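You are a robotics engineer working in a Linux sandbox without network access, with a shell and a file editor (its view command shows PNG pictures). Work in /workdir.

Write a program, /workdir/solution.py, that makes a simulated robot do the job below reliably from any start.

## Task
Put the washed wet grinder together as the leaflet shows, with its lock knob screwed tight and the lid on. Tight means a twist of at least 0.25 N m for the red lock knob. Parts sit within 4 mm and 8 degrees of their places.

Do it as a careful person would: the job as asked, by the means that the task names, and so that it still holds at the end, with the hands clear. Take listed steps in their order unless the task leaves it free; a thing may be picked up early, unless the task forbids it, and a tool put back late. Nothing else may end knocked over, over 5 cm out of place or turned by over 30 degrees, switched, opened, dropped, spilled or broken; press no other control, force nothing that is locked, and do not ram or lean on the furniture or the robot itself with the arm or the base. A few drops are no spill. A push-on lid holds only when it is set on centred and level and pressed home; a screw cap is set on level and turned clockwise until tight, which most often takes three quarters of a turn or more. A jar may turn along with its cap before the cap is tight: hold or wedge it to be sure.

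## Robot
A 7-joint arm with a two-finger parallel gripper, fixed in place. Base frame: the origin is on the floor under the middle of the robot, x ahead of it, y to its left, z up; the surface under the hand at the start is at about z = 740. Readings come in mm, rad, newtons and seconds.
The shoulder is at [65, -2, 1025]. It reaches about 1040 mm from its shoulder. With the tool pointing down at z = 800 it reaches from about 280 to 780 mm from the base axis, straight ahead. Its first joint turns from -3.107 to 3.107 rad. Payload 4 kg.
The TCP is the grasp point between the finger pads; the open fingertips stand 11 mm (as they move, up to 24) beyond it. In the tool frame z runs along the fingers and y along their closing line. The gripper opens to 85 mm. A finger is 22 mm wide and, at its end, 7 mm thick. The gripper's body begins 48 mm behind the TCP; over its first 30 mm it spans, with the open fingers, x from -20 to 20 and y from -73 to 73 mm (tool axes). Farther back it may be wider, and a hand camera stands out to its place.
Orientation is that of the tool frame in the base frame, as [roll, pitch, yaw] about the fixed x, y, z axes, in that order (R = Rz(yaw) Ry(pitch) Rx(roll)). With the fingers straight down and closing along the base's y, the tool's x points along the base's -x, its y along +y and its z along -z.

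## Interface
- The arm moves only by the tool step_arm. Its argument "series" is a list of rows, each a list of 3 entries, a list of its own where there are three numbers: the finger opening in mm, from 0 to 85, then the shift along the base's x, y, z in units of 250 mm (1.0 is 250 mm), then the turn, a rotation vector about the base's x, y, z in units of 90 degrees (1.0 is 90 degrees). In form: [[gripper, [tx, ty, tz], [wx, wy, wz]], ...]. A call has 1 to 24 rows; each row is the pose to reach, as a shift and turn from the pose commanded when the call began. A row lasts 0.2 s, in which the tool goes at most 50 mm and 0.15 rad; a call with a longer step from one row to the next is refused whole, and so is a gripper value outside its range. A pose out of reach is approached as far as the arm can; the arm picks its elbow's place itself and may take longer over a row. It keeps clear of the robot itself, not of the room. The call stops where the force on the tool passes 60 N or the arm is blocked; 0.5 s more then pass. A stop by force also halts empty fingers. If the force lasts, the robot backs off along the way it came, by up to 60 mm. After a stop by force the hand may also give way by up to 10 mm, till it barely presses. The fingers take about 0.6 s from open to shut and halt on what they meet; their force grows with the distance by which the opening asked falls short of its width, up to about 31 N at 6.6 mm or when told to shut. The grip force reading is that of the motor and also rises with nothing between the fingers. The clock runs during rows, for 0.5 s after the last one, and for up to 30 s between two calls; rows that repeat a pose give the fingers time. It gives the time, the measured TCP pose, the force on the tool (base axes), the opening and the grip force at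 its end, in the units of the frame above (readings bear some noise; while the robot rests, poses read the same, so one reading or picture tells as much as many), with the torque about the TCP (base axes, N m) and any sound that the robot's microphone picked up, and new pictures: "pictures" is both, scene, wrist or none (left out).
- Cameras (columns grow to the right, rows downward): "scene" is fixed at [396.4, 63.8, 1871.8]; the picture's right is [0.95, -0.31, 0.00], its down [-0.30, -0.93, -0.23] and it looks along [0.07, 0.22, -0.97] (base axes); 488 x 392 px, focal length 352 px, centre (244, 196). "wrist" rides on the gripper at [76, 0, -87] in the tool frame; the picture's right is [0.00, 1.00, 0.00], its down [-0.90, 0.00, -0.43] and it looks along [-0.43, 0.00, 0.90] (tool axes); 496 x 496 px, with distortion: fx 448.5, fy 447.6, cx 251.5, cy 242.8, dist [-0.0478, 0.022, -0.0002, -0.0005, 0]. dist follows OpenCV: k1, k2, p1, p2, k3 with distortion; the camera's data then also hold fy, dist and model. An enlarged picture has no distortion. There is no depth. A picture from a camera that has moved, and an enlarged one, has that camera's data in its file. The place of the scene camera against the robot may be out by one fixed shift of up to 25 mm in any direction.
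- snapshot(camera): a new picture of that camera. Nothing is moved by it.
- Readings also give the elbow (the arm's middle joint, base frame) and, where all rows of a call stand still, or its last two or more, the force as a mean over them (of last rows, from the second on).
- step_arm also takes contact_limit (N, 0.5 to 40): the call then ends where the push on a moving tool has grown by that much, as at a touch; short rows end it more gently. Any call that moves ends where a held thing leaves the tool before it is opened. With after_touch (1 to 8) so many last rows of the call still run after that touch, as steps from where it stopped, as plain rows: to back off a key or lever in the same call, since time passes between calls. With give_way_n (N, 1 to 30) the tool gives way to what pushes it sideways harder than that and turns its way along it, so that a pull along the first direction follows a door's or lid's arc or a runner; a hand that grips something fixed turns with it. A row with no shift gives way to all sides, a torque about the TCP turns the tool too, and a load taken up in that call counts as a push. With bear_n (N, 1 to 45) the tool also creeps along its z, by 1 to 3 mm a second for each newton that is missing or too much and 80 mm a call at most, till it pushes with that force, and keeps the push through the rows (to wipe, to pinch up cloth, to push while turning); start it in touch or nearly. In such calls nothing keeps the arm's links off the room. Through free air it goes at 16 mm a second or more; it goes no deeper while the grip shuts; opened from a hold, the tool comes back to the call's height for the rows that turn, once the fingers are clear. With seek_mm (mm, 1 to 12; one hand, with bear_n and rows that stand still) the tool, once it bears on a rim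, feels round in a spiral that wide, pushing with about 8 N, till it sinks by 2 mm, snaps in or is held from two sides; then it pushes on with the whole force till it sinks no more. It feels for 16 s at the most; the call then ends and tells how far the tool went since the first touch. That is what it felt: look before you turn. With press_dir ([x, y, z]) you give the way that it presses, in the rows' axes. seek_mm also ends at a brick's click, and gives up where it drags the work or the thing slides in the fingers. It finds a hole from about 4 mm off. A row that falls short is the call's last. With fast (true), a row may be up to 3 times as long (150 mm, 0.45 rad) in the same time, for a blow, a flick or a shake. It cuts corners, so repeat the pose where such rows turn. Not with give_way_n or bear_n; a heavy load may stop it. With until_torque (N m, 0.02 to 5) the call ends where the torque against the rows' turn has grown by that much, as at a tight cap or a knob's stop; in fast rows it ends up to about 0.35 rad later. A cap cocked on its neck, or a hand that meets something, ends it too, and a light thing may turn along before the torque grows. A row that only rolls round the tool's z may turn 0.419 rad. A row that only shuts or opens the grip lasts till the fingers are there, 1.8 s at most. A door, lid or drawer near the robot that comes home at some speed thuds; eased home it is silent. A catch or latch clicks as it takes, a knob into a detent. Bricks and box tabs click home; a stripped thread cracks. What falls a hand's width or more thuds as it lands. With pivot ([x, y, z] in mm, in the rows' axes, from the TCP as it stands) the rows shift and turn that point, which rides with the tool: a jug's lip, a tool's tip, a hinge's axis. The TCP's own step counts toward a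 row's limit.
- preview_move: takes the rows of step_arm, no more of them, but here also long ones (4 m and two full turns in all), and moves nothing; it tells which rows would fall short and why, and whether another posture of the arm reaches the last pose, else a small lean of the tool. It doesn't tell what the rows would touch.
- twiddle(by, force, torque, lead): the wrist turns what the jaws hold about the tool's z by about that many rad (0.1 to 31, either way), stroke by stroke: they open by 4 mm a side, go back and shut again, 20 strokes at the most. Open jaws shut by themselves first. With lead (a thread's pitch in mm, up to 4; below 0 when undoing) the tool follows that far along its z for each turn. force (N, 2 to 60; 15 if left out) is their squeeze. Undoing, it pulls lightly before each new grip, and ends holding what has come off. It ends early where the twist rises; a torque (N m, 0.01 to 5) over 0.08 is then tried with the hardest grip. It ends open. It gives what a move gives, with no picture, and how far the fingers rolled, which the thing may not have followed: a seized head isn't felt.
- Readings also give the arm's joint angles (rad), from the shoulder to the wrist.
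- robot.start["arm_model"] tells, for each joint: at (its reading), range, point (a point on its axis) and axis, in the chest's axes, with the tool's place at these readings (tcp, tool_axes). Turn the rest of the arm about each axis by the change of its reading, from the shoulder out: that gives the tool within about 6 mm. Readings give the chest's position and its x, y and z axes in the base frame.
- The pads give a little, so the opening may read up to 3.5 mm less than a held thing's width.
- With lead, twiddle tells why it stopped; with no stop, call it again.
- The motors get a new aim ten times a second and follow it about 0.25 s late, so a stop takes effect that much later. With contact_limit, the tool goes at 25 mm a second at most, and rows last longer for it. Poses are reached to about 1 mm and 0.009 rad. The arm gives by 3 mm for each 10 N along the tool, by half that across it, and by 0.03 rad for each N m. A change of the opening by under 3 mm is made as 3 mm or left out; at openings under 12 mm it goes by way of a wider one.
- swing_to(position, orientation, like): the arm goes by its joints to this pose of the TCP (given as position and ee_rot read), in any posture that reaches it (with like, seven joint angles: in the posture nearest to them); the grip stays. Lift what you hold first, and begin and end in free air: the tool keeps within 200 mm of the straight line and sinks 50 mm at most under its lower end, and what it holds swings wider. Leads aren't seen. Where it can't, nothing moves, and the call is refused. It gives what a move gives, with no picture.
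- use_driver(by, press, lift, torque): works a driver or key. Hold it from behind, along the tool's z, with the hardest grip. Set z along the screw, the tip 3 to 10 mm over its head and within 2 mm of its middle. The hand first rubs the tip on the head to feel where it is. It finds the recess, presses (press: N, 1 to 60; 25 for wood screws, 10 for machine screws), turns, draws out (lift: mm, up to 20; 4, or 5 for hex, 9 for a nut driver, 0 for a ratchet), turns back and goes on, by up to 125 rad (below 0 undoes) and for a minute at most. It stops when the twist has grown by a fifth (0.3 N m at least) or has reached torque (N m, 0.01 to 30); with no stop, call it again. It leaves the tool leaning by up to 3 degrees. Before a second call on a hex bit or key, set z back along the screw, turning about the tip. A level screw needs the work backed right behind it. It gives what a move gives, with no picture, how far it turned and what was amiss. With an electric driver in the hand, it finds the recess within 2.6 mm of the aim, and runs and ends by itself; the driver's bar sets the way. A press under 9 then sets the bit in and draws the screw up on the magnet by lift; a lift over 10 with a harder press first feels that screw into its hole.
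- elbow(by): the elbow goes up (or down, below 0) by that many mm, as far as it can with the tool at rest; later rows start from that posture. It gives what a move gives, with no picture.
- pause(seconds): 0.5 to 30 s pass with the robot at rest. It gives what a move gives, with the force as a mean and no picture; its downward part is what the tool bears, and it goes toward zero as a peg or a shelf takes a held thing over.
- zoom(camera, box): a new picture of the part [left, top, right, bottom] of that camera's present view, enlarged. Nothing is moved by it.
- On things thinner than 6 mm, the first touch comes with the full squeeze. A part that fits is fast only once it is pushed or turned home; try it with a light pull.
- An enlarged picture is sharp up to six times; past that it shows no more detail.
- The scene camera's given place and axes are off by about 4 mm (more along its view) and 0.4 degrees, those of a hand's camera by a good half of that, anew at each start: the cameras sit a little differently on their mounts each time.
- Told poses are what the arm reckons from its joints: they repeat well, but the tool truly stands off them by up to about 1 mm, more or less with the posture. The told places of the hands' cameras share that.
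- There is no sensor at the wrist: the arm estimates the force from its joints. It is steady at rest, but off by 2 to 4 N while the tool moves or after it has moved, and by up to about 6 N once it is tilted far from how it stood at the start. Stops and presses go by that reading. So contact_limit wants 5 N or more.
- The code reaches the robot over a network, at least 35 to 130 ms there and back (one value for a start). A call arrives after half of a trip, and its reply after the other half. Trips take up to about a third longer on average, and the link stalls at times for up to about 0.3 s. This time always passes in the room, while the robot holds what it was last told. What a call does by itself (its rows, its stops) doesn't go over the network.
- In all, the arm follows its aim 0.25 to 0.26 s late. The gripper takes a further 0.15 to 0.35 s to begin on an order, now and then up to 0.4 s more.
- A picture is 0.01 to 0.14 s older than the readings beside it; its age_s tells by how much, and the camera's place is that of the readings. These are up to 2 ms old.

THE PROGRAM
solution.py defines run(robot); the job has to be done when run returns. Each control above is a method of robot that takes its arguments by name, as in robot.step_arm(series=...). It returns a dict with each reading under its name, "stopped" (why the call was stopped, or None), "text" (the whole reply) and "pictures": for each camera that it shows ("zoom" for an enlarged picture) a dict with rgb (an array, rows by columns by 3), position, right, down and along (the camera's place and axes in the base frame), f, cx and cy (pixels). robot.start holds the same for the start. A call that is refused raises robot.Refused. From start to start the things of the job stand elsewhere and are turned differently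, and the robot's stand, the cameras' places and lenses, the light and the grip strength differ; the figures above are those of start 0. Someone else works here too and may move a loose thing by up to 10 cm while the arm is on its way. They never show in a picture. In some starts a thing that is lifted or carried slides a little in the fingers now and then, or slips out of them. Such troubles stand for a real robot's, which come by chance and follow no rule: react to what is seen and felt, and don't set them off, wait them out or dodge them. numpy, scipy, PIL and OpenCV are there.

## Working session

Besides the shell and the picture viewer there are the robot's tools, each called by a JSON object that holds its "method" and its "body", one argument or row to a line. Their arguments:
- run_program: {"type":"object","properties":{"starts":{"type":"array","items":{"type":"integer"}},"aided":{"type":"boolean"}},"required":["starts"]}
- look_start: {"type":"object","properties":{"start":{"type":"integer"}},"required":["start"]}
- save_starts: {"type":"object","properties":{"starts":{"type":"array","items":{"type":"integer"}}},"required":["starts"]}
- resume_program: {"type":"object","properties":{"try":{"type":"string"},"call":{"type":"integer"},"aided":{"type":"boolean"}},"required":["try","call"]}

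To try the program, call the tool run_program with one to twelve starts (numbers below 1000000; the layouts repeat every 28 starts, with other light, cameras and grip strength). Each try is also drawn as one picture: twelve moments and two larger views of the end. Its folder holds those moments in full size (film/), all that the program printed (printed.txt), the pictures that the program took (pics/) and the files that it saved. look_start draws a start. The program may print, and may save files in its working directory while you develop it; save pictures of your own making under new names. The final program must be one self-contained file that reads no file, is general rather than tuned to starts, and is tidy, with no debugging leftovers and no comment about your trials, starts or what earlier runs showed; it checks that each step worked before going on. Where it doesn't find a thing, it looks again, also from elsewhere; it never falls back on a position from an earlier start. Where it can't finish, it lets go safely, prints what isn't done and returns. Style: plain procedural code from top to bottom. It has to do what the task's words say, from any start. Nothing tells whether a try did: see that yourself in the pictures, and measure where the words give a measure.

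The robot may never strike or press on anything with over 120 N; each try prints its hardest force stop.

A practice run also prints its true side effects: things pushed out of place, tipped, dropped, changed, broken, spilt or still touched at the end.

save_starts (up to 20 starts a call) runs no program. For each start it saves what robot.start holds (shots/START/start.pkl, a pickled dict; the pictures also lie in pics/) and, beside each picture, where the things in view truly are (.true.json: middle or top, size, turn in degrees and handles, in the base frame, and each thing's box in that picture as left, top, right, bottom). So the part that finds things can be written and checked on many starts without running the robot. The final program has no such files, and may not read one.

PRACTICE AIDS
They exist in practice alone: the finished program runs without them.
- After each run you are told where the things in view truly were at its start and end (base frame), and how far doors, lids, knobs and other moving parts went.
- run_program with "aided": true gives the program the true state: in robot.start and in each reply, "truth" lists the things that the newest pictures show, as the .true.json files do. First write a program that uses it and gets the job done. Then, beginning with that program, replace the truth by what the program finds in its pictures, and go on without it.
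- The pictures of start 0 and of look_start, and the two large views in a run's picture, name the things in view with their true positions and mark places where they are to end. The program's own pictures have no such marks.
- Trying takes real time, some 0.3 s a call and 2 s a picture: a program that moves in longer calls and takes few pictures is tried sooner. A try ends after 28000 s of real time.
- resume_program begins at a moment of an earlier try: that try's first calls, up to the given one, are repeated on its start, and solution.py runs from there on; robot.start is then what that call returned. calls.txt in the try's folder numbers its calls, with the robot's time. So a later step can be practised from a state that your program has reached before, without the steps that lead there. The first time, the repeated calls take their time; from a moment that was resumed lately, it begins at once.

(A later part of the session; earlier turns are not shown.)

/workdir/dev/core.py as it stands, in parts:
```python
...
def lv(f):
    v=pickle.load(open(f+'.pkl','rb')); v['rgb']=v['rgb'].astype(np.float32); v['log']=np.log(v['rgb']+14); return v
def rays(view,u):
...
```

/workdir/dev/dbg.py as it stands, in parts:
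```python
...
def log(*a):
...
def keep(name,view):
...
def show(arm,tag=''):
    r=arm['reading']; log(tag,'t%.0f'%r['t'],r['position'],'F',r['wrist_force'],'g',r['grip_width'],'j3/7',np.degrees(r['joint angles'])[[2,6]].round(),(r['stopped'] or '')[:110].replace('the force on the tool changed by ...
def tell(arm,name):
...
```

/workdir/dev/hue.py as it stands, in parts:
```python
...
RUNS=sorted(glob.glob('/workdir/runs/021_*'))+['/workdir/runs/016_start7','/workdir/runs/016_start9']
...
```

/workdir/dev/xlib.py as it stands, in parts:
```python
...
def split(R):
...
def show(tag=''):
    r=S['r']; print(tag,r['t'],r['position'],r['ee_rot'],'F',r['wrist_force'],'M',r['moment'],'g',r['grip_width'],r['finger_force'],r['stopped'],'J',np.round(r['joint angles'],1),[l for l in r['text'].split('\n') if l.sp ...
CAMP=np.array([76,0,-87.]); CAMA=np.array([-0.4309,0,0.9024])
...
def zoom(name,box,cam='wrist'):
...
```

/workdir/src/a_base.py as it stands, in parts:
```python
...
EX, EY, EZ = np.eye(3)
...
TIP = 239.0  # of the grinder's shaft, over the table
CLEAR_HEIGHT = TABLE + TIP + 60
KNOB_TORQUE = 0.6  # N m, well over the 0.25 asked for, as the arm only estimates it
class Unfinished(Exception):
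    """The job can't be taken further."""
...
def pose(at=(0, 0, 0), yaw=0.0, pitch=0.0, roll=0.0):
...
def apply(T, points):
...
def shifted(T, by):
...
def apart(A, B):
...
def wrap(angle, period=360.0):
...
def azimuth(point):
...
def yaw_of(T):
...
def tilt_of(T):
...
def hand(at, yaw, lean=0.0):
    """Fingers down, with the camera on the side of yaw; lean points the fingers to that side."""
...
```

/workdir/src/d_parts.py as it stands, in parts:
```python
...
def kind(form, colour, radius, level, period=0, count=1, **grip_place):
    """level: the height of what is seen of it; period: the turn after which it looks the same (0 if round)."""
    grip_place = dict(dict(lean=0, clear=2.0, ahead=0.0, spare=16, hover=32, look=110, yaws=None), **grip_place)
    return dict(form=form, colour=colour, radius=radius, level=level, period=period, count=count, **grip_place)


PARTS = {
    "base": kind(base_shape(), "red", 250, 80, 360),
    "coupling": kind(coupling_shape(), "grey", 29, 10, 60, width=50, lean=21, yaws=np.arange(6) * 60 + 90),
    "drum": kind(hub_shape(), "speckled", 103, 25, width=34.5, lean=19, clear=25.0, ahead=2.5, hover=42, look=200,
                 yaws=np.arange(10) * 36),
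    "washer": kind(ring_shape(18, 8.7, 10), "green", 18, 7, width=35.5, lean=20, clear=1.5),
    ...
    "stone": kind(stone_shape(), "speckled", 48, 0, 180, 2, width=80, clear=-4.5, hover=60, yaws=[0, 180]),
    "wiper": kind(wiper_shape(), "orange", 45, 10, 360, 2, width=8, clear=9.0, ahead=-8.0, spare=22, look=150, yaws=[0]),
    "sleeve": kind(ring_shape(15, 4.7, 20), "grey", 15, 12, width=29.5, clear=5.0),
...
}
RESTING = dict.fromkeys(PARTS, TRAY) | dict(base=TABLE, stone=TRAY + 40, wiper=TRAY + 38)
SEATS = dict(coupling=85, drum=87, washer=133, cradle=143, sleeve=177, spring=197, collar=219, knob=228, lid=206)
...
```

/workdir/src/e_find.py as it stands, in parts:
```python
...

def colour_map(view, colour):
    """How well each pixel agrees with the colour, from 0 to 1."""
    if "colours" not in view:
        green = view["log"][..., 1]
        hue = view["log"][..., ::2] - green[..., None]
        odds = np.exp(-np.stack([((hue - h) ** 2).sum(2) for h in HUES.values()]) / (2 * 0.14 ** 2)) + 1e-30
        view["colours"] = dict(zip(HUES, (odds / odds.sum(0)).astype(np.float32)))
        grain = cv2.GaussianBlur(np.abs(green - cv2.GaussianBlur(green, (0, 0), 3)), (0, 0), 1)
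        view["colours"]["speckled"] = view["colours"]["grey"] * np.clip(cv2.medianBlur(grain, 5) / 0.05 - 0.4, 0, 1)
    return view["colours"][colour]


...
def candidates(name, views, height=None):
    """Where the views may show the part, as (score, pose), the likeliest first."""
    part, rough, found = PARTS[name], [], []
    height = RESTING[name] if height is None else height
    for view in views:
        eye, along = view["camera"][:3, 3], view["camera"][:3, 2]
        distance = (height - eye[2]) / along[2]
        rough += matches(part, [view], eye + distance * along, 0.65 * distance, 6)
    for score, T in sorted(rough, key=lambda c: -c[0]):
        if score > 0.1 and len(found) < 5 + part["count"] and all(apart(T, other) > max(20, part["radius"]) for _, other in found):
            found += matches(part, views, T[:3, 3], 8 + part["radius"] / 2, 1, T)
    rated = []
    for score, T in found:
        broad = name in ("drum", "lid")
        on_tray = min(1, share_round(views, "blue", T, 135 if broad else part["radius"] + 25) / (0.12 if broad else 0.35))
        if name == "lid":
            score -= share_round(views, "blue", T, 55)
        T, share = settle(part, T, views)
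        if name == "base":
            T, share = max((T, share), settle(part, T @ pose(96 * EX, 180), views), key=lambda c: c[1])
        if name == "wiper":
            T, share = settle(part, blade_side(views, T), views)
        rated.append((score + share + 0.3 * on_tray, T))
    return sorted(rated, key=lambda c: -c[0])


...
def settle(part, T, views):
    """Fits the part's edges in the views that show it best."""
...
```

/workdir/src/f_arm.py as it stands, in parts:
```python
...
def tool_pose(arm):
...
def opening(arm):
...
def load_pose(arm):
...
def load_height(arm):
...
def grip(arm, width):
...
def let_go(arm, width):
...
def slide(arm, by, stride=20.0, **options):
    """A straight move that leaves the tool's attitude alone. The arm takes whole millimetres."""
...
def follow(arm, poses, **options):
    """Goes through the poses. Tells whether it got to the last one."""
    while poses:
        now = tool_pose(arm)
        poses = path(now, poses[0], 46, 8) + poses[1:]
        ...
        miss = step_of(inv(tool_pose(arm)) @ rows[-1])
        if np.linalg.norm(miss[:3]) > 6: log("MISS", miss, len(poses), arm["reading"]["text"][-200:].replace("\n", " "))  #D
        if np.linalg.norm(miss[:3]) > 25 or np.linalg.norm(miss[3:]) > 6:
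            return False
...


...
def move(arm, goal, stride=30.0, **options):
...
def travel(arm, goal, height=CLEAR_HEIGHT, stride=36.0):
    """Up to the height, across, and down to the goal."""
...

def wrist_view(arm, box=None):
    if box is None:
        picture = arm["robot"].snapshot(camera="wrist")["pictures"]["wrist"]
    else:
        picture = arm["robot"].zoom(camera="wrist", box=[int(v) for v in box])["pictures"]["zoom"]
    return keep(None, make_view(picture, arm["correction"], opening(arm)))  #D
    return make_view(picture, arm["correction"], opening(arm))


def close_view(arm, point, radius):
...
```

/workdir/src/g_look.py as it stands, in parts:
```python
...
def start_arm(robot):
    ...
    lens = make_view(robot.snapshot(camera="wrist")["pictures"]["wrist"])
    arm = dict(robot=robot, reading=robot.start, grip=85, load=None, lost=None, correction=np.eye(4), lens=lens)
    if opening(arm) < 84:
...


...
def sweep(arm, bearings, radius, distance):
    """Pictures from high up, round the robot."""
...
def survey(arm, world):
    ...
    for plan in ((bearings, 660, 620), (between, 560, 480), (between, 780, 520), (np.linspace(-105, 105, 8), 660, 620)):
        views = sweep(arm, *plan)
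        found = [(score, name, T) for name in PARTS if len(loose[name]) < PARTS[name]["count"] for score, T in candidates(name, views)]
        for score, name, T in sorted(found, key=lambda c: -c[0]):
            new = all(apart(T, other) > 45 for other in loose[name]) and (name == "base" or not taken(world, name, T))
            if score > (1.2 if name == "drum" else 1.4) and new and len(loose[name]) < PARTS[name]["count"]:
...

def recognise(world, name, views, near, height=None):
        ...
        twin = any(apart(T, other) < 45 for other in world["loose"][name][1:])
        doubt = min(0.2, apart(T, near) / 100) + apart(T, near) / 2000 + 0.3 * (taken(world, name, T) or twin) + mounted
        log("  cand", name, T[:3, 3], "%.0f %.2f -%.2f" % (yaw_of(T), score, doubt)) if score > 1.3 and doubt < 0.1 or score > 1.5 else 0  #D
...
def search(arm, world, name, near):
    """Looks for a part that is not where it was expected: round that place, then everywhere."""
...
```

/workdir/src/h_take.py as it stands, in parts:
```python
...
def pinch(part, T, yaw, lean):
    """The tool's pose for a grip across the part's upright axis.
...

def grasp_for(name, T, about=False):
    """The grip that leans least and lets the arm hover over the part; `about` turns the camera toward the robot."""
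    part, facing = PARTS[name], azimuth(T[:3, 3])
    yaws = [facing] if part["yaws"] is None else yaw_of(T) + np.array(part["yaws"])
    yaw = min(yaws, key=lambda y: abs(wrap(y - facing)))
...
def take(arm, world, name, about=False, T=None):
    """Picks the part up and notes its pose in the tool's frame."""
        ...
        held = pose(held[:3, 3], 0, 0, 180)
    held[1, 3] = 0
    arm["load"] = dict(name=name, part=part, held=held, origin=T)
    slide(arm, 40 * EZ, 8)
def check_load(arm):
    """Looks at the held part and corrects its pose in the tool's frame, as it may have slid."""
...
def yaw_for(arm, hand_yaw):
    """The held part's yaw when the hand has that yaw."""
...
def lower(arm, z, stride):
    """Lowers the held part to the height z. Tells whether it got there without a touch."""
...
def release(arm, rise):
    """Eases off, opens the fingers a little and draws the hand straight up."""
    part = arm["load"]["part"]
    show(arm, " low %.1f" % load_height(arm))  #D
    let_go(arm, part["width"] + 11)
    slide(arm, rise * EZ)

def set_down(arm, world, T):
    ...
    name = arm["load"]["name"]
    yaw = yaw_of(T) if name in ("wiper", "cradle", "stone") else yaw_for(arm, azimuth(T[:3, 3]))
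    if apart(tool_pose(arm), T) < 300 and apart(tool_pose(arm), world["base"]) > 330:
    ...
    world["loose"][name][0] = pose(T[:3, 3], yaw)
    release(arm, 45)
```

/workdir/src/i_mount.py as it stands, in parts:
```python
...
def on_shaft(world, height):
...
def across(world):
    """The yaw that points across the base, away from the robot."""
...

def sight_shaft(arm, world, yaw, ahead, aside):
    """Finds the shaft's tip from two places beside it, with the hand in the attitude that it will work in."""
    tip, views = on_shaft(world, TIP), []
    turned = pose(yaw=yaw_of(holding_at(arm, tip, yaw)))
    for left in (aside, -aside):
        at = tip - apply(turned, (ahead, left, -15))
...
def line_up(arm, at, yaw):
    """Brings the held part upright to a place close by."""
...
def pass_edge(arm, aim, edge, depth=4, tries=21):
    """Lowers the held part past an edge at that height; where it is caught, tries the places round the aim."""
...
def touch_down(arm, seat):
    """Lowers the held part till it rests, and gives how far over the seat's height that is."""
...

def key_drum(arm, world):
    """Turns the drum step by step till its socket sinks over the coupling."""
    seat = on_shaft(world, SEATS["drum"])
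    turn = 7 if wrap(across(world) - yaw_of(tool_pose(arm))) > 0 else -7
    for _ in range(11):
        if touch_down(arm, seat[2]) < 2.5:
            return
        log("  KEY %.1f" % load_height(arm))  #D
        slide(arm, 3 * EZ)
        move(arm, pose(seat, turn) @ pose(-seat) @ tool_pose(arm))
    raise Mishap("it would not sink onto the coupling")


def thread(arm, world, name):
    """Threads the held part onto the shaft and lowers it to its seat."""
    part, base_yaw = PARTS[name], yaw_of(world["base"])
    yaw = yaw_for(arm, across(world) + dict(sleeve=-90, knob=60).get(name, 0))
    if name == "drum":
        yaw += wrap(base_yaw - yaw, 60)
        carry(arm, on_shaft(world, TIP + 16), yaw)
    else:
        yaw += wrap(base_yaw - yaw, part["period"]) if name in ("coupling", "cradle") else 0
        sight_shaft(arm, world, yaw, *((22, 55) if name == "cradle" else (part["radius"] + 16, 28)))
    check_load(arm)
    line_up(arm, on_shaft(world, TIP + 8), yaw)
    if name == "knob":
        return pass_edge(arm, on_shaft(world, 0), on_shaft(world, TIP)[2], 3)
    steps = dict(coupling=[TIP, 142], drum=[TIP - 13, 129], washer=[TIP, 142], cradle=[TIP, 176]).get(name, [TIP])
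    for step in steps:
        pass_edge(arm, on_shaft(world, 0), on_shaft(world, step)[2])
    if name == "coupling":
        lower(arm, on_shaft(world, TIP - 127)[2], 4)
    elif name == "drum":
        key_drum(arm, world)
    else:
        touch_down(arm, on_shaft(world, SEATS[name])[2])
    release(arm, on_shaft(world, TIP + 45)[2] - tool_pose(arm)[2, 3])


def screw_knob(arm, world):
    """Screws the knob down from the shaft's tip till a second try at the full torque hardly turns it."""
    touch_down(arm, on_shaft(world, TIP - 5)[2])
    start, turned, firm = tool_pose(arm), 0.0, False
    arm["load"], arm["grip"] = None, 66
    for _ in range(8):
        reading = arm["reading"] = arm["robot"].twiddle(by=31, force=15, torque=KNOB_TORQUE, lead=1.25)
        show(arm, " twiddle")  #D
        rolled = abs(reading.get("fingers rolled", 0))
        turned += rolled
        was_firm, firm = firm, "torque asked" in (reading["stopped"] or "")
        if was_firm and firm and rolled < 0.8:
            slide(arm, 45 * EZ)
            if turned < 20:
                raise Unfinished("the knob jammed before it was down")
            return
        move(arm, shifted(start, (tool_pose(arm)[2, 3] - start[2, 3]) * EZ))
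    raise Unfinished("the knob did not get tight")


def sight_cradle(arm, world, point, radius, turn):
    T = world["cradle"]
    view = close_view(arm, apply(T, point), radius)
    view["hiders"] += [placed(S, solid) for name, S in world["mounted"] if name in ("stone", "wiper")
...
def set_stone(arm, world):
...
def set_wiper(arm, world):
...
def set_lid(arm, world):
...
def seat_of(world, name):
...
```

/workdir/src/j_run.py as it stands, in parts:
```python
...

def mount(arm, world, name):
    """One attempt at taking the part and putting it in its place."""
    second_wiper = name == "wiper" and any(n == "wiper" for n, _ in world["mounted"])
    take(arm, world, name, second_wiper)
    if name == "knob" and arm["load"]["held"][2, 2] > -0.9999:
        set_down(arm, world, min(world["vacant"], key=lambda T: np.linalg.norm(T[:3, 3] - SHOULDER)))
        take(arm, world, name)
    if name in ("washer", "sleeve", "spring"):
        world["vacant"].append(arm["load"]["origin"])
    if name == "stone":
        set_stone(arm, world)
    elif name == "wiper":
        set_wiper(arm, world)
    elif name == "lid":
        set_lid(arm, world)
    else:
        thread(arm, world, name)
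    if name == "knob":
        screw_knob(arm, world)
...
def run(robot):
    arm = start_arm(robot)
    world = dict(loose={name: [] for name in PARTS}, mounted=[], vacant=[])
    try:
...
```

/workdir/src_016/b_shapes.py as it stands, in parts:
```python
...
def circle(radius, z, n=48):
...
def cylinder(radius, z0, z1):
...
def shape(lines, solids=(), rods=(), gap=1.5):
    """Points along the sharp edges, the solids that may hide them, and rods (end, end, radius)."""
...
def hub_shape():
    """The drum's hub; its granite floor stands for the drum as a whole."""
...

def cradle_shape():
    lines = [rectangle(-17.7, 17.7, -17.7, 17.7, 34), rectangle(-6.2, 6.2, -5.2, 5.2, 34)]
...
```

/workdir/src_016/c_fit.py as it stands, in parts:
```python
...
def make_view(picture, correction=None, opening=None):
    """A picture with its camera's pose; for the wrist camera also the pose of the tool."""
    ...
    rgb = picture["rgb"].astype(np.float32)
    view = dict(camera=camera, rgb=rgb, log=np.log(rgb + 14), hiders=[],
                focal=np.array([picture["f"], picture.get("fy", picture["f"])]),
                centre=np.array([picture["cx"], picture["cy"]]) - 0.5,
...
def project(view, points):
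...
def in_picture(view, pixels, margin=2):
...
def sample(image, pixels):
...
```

View /workdir/pics/a.png

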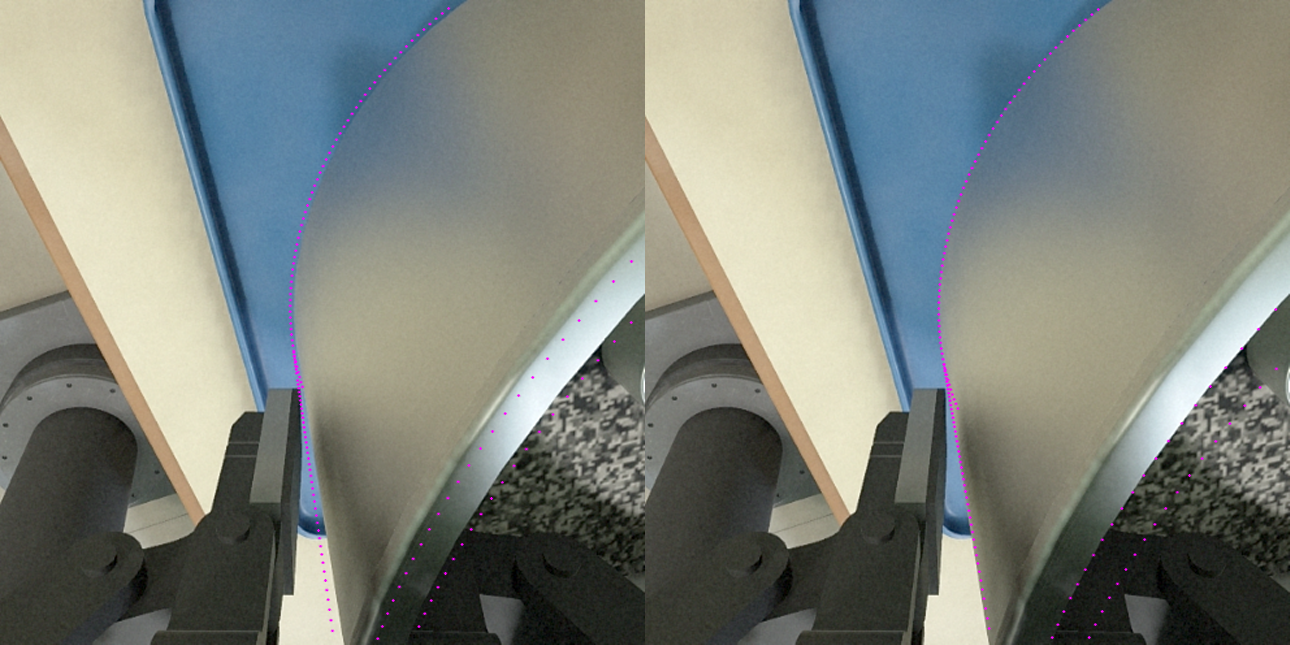

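```bash
cd /workdir && cat > dev/ed.py <<'E'
def sub(f,a,b):
    s=open('/workdir/src/'+f).read(); assert s.count(a)==1,(f,a,s.count(a)); open('/workdir/src/'+f,'w').write(s.replace(a,b))
def swap(f,name,new):
    import re
    s=open('/workdir/src/'+f).read(); m=re.search(r'^def %s\(.*?(?=^\S|\Z)'%name,s[:],re.S|re.M)
    a=m.start(); b=re.compile(r'^\S',re.M).search(s,a+4); b=b.start() if b else len(s)
    open('/workdir/src/'+f,'w').write(s[:a]+(new.strip('\n')+'\n\n\n' if new.strip() else '')+s[b:])
E
cd dev && python - <<'E'
from ed import *
sub('b_shapes.py','def cradle_shape','''def wall_shape():
    """The drum as it is seen from a grip on its rim."""
    return shape([circle(107, 0.5, 180), circle(103.3, 125, 180)], [cylinder(106.5, 1, 123)], [(5 * EZ, 120 * EZ, 107.0)], 2)


def cradle_shape''')
sub('d_parts.py','''width=34.5, lean=19, clear=25.0, ahead=2.5, hover=42, look=200,
                 yaws=np.arange(10) * 36)''','width=12, spare=44, hover=82, look=200)')
sub('d_parts.py','RESTING = ','''HUB = kind(hub_shape(), "grey", 18, 45, width=50, clear=27.0, ahead=2.5)
WALL = kind(wall_shape(), "grey", 250, 0, width=7)
RESTING = ''')
sub('d_parts.py','''dict(dict(lean=0, clear=2.0''','''dict(dict(middle=0, lean=0, clear=2.0''')
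sub('d_parts.py','250, 80, 360)','250, 80, 360, middle=48)')
sub('d_parts.py','45, 10, 360, 2, width=8,','45, 10, 360, 2, middle=17, width=8,')
s=open('../src/d_parts.py').read()
s=s[:s.index('HUES')]+'''
# Hues, as the logarithms of red and of blue over green. "sheen" is orange that mirrors a lamp or a tray.
HUES = dict(grey=(-0.08, -0.07), blue=(-0.50, 0.32), green=(-0.78, -0.48), brass=(0.07, -0.68),
            orange=(0.41, -0.63), sheen=(0.27, -0.25), red=(0.65, 0.02))
TRAY_HUE = np.array([-0.44, 0.30])


'''
open('../src/d_parts.py','w').write(s)
sub('c_fit.py','hiders=[],\n                focal','hiders=[], cast=np.zeros(2),\n                focal')
swap('e_find.py','colour_map','''
def hues(view):
    return view["log"][..., ::2] - view["log"][..., 1:2]


def colour_cast(views):
    """How the camera tints its pictures, judged by the blue trays."""
    hue = np.vstack([hues(view)[::4, ::4].reshape(-1, 2) for view in views])
    blue = hue[hue[:, 1] - hue[:, 0] > 0.35]
    return np.clip(1.2 * (np.median(blue, 0) - TRAY_HUE), -0.25, 0.25) if len(blue) > 1000 else np.zeros(2)


def colour_map(view, colour):
    """How well each pixel agrees with the colour, from 0 to 1."""
    if "colours" not in view:
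        hue, green = hues(view) - view["cast"], view["log"][..., 1]
        odds = np.exp(-np.stack([((hue - h) ** 2).sum(2) for h in HUES.values()]) / (2 * 0.14 ** 2)) + 1e-30
        maps = dict(zip(HUES, (odds / odds.sum(0)).astype(np.float32)))
        grain = cv2.GaussianBlur(np.abs(green - cv2.GaussianBlur(green, (0, 0), 3)), (0, 0), 1)
        maps["speckled"] = (maps["grey"] + maps["sheen"]) * np.clip(cv2.medianBlur(grain, 5) / 0.05 - 0.4, 0, 1)
        maps["orange"] = maps["orange"] + maps["sheen"]
        view["colours"] = maps
    return view["colours"][colour]
''')
swap('e_find.py','blade_side','''
def middle_of(name, T):
    return T @ pose(PARTS[name]["middle"] * EX)


def turned_about(name, T):
    """The base and a wiper look much the same from above in this pose."""
    return T @ pose(2 * PARTS[name]["middle"] * EX, 180)


def blade_side(views, T):
    """The wiper's pose or its reverse, whichever is redder where the blade should hang."""
    blade = np.array([[(x, 0, z) for x in range(25, 38, 2) for z in range(-33, -12, 2)]])

    def redness(way, view):
        hue = sample(hues(view), project(view, apply(way, blade)))
        return np.mean(hue[..., 0] - hue[..., 1])

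    shown = [view for view in views if in_picture(view, project(view, T[:3, 3]), 25)]
    return max((T, turned_about("wiper", T)), key=lambda way: sum(redness(way, view) for view in shown))
''')
sub('e_find.py','settle(part, T @ pose(96 * EX, 180), views)','settle(part, turned_about(name, T), views)')
swap('f_arm.py','wrist_view','''
def wrist_view(arm, box=None):
    if box is None:
        picture = arm["robot"].snapshot(camera="wrist")["pictures"]["wrist"]
    else:
        picture = arm["robot"].zoom(camera="wrist", box=[int(v) for v in box])["pictures"]["zoom"]
    return keep(None, dict(make_view(picture, arm["correction"], opening(arm)), cast=arm["cast"]))  #D
    return dict(make_view(picture, arm["correction"], opening(arm)), cast=arm["cast"])
''')
sub('g_look.py','correction=np.eye(4), lens','correction=np.eye(4), cast=np.zeros(2), lens')
sub('g_look.py','''        views = sweep(arm, *plan)
''','''        views = sweep(arm, *plan)
        arm["cast"] = colour_cast(views)
        views = [dict(view, cast=arm["cast"]) for view in views]
''')
sub('g_look.py','''        doubt = min(0.2, apart(T, near) / 100) + apart(T, near) / 2000 +''','''        away = apart(middle_of(name, T), middle_of(name, near))
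        doubt = min(0.2, away / 100) + away / 2000 +''')
sub('h_take.py','''    yaws = [facing] if''','''    if name == "drum":
        return rim_grip(T)
    yaws = [facing] if''')
sub('h_take.py','def grasp_for','''def rim_grip(T):
    """The drum is too heavy and smooth to hang by a squeeze alone. With its rim deep in the rolled hand,
    its own weight wedges the wall between one fingertip and the other finger's knuckle."""
    return pose(T[:3, 3], azimuth(T[:3, 3]) - 30) @ pose((-105, 0, 78.5), 0, -10) @ hand((0, 0, 0), 90)


def grasp_for''')
sub('h_take.py','''    held[1, 3] = 0
    arm["load"] = dict(name=name, part=part,''','''    if name != "drum":
        held[1, 3] = 0
    arm["load"] = dict(name=name, part=WALL if name == "drum" else part,''')
sub('h_take.py','''    part = arm["load"]["part"]
    show(arm, " low %.1f" % load_height(arm))  #D
    let_go(arm, part["width"] + 11)
''','''    show(arm, " low %.1f" % load_height(arm))  #D
    let_go(arm, 50 if arm["load"]["name"] == "drum" else arm["load"]["part"]["width"] + 11)
''')
sub('h_take.py','''    yaw = yaw_of(T) if name in ("wiper", "cradle", "stone") else''','''    yaw = yaw_of(T) if name in ("drum", "cradle", "stone", "wiper") else''')
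sub('h_take.py','''    release(arm, 45)''','''    release(arm, PARTS[name]["hover"] + 10)''')
sub('i_mount.py','def sight_shaft(arm, world, yaw, ahead, aside):','def sight_shaft(arm, world, yaw, places):')
sub('i_mount.py','''"""Finds the shaft's tip from two places beside it, with the hand in the attitude that it will work in."""''','''"""Finds the shaft's tip with the hand in the attitude that it will work in.

    For each picture the tip lies (ahead, left) of the held part, as the hand faces.
    """''')
sub('i_mount.py','for left in (aside, -aside):','for ahead, left in places:')
swap('i_mount.py','key_drum','''
def key_drum(arm, world):
    """Feels how high the drum's floor lies, and turns the drum by its hub till it has sunk over the coupling."""
    seat, arm["grip"] = seat_of(world, "drum"), HUB["width"]
    on_floor = pinch(HUB, seat, across(world) - 30, 19)
    travel(arm, shifted(on_floor, 75 * EZ))
    for _ in range(12):
        if slide(arm, on_floor[:3, 3] + 12 * EZ - tool_pose(arm)[:3, 3], 5, contact_limit=7):
            slide(arm, -16 * EZ, 1, contact_limit=7)
        high = tool_pose(arm)[2, 3] - on_floor[2, 3]
        log("  KEY %.1f" % high, arm["reading"]["wrist_force"]); tell(arm, "drum")  #D
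        if high < 2.5:
            slide(arm, (CLEAR_HEIGHT - tool_pose(arm)[2, 3]) * EZ)
            return
        slide(arm, 4 * EZ)
        grip(arm, 0)
        slide(arm, 8 * EZ, 2)
        move(arm, pose(seat[:3, 3], 7) @ pose(-seat[:3, 3]) @ tool_pose(arm))
        grip(arm, HUB["width"])
    raise Unfinished("the drum would not sink onto the coupling")


def set_drum(arm, world):
    yaw = yaw_for(arm, across(world) + 60)
    yaw += wrap(yaw_of(world["base"]) - yaw, 60)
    sight_shaft(arm, world, yaw, [(70, 125), (10, 150)])
    check_load(arm)
    tell(arm, "drum")  #D
    line_up(arm, on_shaft(world, TIP + 8), yaw)
    show(arm, " over %s %.1f" % (load_pose(arm)[:3, 3], tilt_of(load_pose(arm)))); tell(arm, "drum")  #D
    for edge in (TIP - 13, 129):
        pass_edge(arm, on_shaft(world, 0), on_shaft(world, edge)[2], 8)
        show(arm, " past %s %.1f" % (load_pose(arm)[:3, 3], tilt_of(load_pose(arm)))); tell(arm, "drum")  #D
    touch_down(arm, on_shaft(world, SEATS["drum"])[2])
    tell(arm, "drum")  #D
    release(arm, 90)
    key_drum(arm, world)
''')
swap('i_mount.py','thread','''
def thread(arm, world, name):
    """Threads the held part onto the shaft, lowers it as far as it goes and lets go of it."""
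    part = PARTS[name]
    yaw = yaw_for(arm, across(world) - (90 if name == "sleeve" else 0))
    if name in ("coupling", "cradle"):
        yaw += wrap(yaw_of(world["base"]) - yaw, part["period"])
    ahead, aside = (22, 55) if name == "cradle" else (part["radius"] + 16, 28)
    sight_shaft(arm, world, yaw, [(ahead, aside), (ahead, -aside)])
    check_load(arm)
    line_up(arm, on_shaft(world, TIP + 8), yaw)
    for edge in dict(coupling=[TIP, 142], washer=[TIP, 142], cradle=[TIP, 176]).get(name, [TIP]):
        pass_edge(arm, on_shaft(world, 0), on_shaft(world, edge)[2], 3 if name == "knob" else 4)
    if name == "coupling":
        lower(arm, on_shaft(world, TIP - 127)[2], 4)
    else:
        touch_down(arm, on_shaft(world, THREAD if name == "knob" else SEATS[name])[2])
    release(arm, max(30, on_shaft(world, TIP + 45)[2] - tool_pose(arm)[2, 3]))
''')
swap('i_mount.py','screw_knob','''
def screw_knob(arm, world):
    """Screws the knob down from the shaft's tip till a second try at the full torque hardly turns it."""
    turned, firm = 0.0, False
    arm["grip"] = 66
    tell(arm, "knob")  #D
    for _ in range(8):
        height = max(THREAD - turned * PITCH / (2 * np.pi), SEATS["knob"])
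        grasp = pinch(PARTS["knob"], pose(on_shaft(world, height)), across(world) + 60, 0)
        move(arm, shifted(grasp, max(0, tool_pose(arm)[2, 3] - grasp[2, 3]) * EZ))
        slide(arm, grasp[:3, 3] - tool_pose(arm)[:3, 3], 4, contact_limit=8)
        reading = arm["reading"] = arm["robot"].twiddle(by=31, force=15, torque=KNOB_TORQUE, lead=PITCH)
        show(arm, " twiddle")  #D
        rolled = abs(reading.get("fingers rolled", 0))
        turned += rolled
        was_firm, firm = firm, "torque asked" in (reading["stopped"] or "")
        if was_firm and firm and rolled < 0.8:
            slide(arm, 45 * EZ)
            if turned < 20:
                raise Unfinished("the knob jammed before it was down")
            return
    raise Unfinished("the knob did not get tight")
''')
sub('a_base.py','CLEAR_HEIGHT =','''THREAD = TIP - 4.3  # where the knob rests before it is screwed on
PITCH = 1.25
CLEAR_HEIGHT =''')
swap('j_run.py','mount','''
def mount(arm, world, name):
    """One attempt at taking the part and putting it in its place."""
    second_wiper = name == "wiper" and any(n == "wiper" for n, _ in world["mounted"])
    take(arm, world, name, second_wiper)
    if name == "drum":
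        set_drum(arm, world)
    elif name == "stone":
        set_stone(arm, world)
    elif name == "wiper":
        set_wiper(arm, world)
    elif name == "lid":
        set_lid(arm, world)
    else:
        thread(arm, world, name)
    if name == "knob":
        screw_knob(arm, world)
''')
sub('j_run.py',', vacant=[]','')
sub('f_arm.py','''len(poses), arm["reading"]["text"][-200:].replace("\\n", " "))''','len(poses))')
sub('../dev/dbg.py',"'g',r['grip_width'],","'g',r['grip_width'],r['finger_force'],")
sub('../dev/core.py',"v['log']=np.log(v['rgb']+14); return v","v['log']=np.log(v['rgb']+14); v.setdefault('cast',np.zeros(2)); return v")
E
cat > t11.py <<'E'
from hue import *
import time
from multiprocessing import Pool
def one(d):
    V=[lv(d+'/v%03d'%k) for k in range(2,11)]; V=[v for v in V if v['camera'][2,3]>1330]
    c=colour_cast(V); V=[dict(v,cast=c) for v in V]
    s=d.split('start')[1].ljust(4)+'%d %5.2f,%5.2f '%(len(V),*c)
    for n in PARTS:
        k=PARTS[n]['count']; r=candidates(n,V); s+=n[:2]+' '+'/'.join('%.2f'%x[0] for x in r[k-1:k+1])+(str([round(yaw_of(x[1])) for x in r[:2]]) if n=='wiper' else '')+' '
    return s
for s in Pool(2).map(one,[r for r in RUNS if r.split('start')[1] in ('1','104','105','111','17','108')]): print(s)
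E
time python t11.py
```

```text
1   5 -0.03, 0.03 ba 1.80/1.77 co 1.91/1.41 dr 1.74/1.02 wa 1.89 cr 1.99/0.99 st 1.84/1.25 wi 1.77/0.89[44, 45] sl 1.96/1.46 sp 1.77/1.13 co 1.87/1.09 kn 1.79/0.77 li 1.80/0.91 
104 5 -0.02, 0.03 ba 1.76 co 1.83/1.29 dr 1.62/0.87 wa 1.89 cr 1.82/0.92 st 1.88/0.99 wi 1.84/0.95[-179, 1] sl 1.95/1.40 sp 1.50/1.11 co 1.87/0.69 kn 1.57/0.75 li 1.85/0.84 
105 6  0.04,-0.06 ba 1.71/1.68 co 1.83/1.14 dr 1.64/0.97 wa 1.92 cr 1.79/0.92 st 1.81/1.16 wi 1.70/0.89[-46, -45] sl 1.93/1.12 sp 1.67/1.27 co 1.96/0.73 kn 1.55/0.82 li 2.00/0.89 
108 5 -0.05,-0.01 ba 1.81/1.79 co 1.97/1.38 dr 1.74/0.93 wa 1.90/0.75 cr 1.94/1.02 st 1.92/1.17 wi 1.91/0.96[42, 42] sl 1.98/1.45 sp 1.68/1.25 co 1.92/0.92 kn 1.80/1.05 li 1.74/0.99 
111 6  0.13,-0.11 ba 1.76 co 1.79/1.27 dr 1.24/0.93 wa 1.60 cr 1.66/1.02 st 1.58/1.01 wi 1.78/1.31[45, 46] sl 1.98/1.39 sp 1.47/1.09 co 1.58/1.16 kn 1.64/0.74 li 1.79/1.00 
17  5  0.03,-0.01 ba 1.77/1.42 co 1.91/1.27 dr 1.74/1.06 wa 1.91/0.55 cr 1.90/1.00 st 1.98/0.97 wi 1.92/1.53[0, 0] sl 2.02/1.50 sp 1.75/1.12 co 1.71/0.50 kn 1.76/0.87 li 1.81/1.01 
real	1m26.772s
user	2m45.737s
sys	0m1.107s
```

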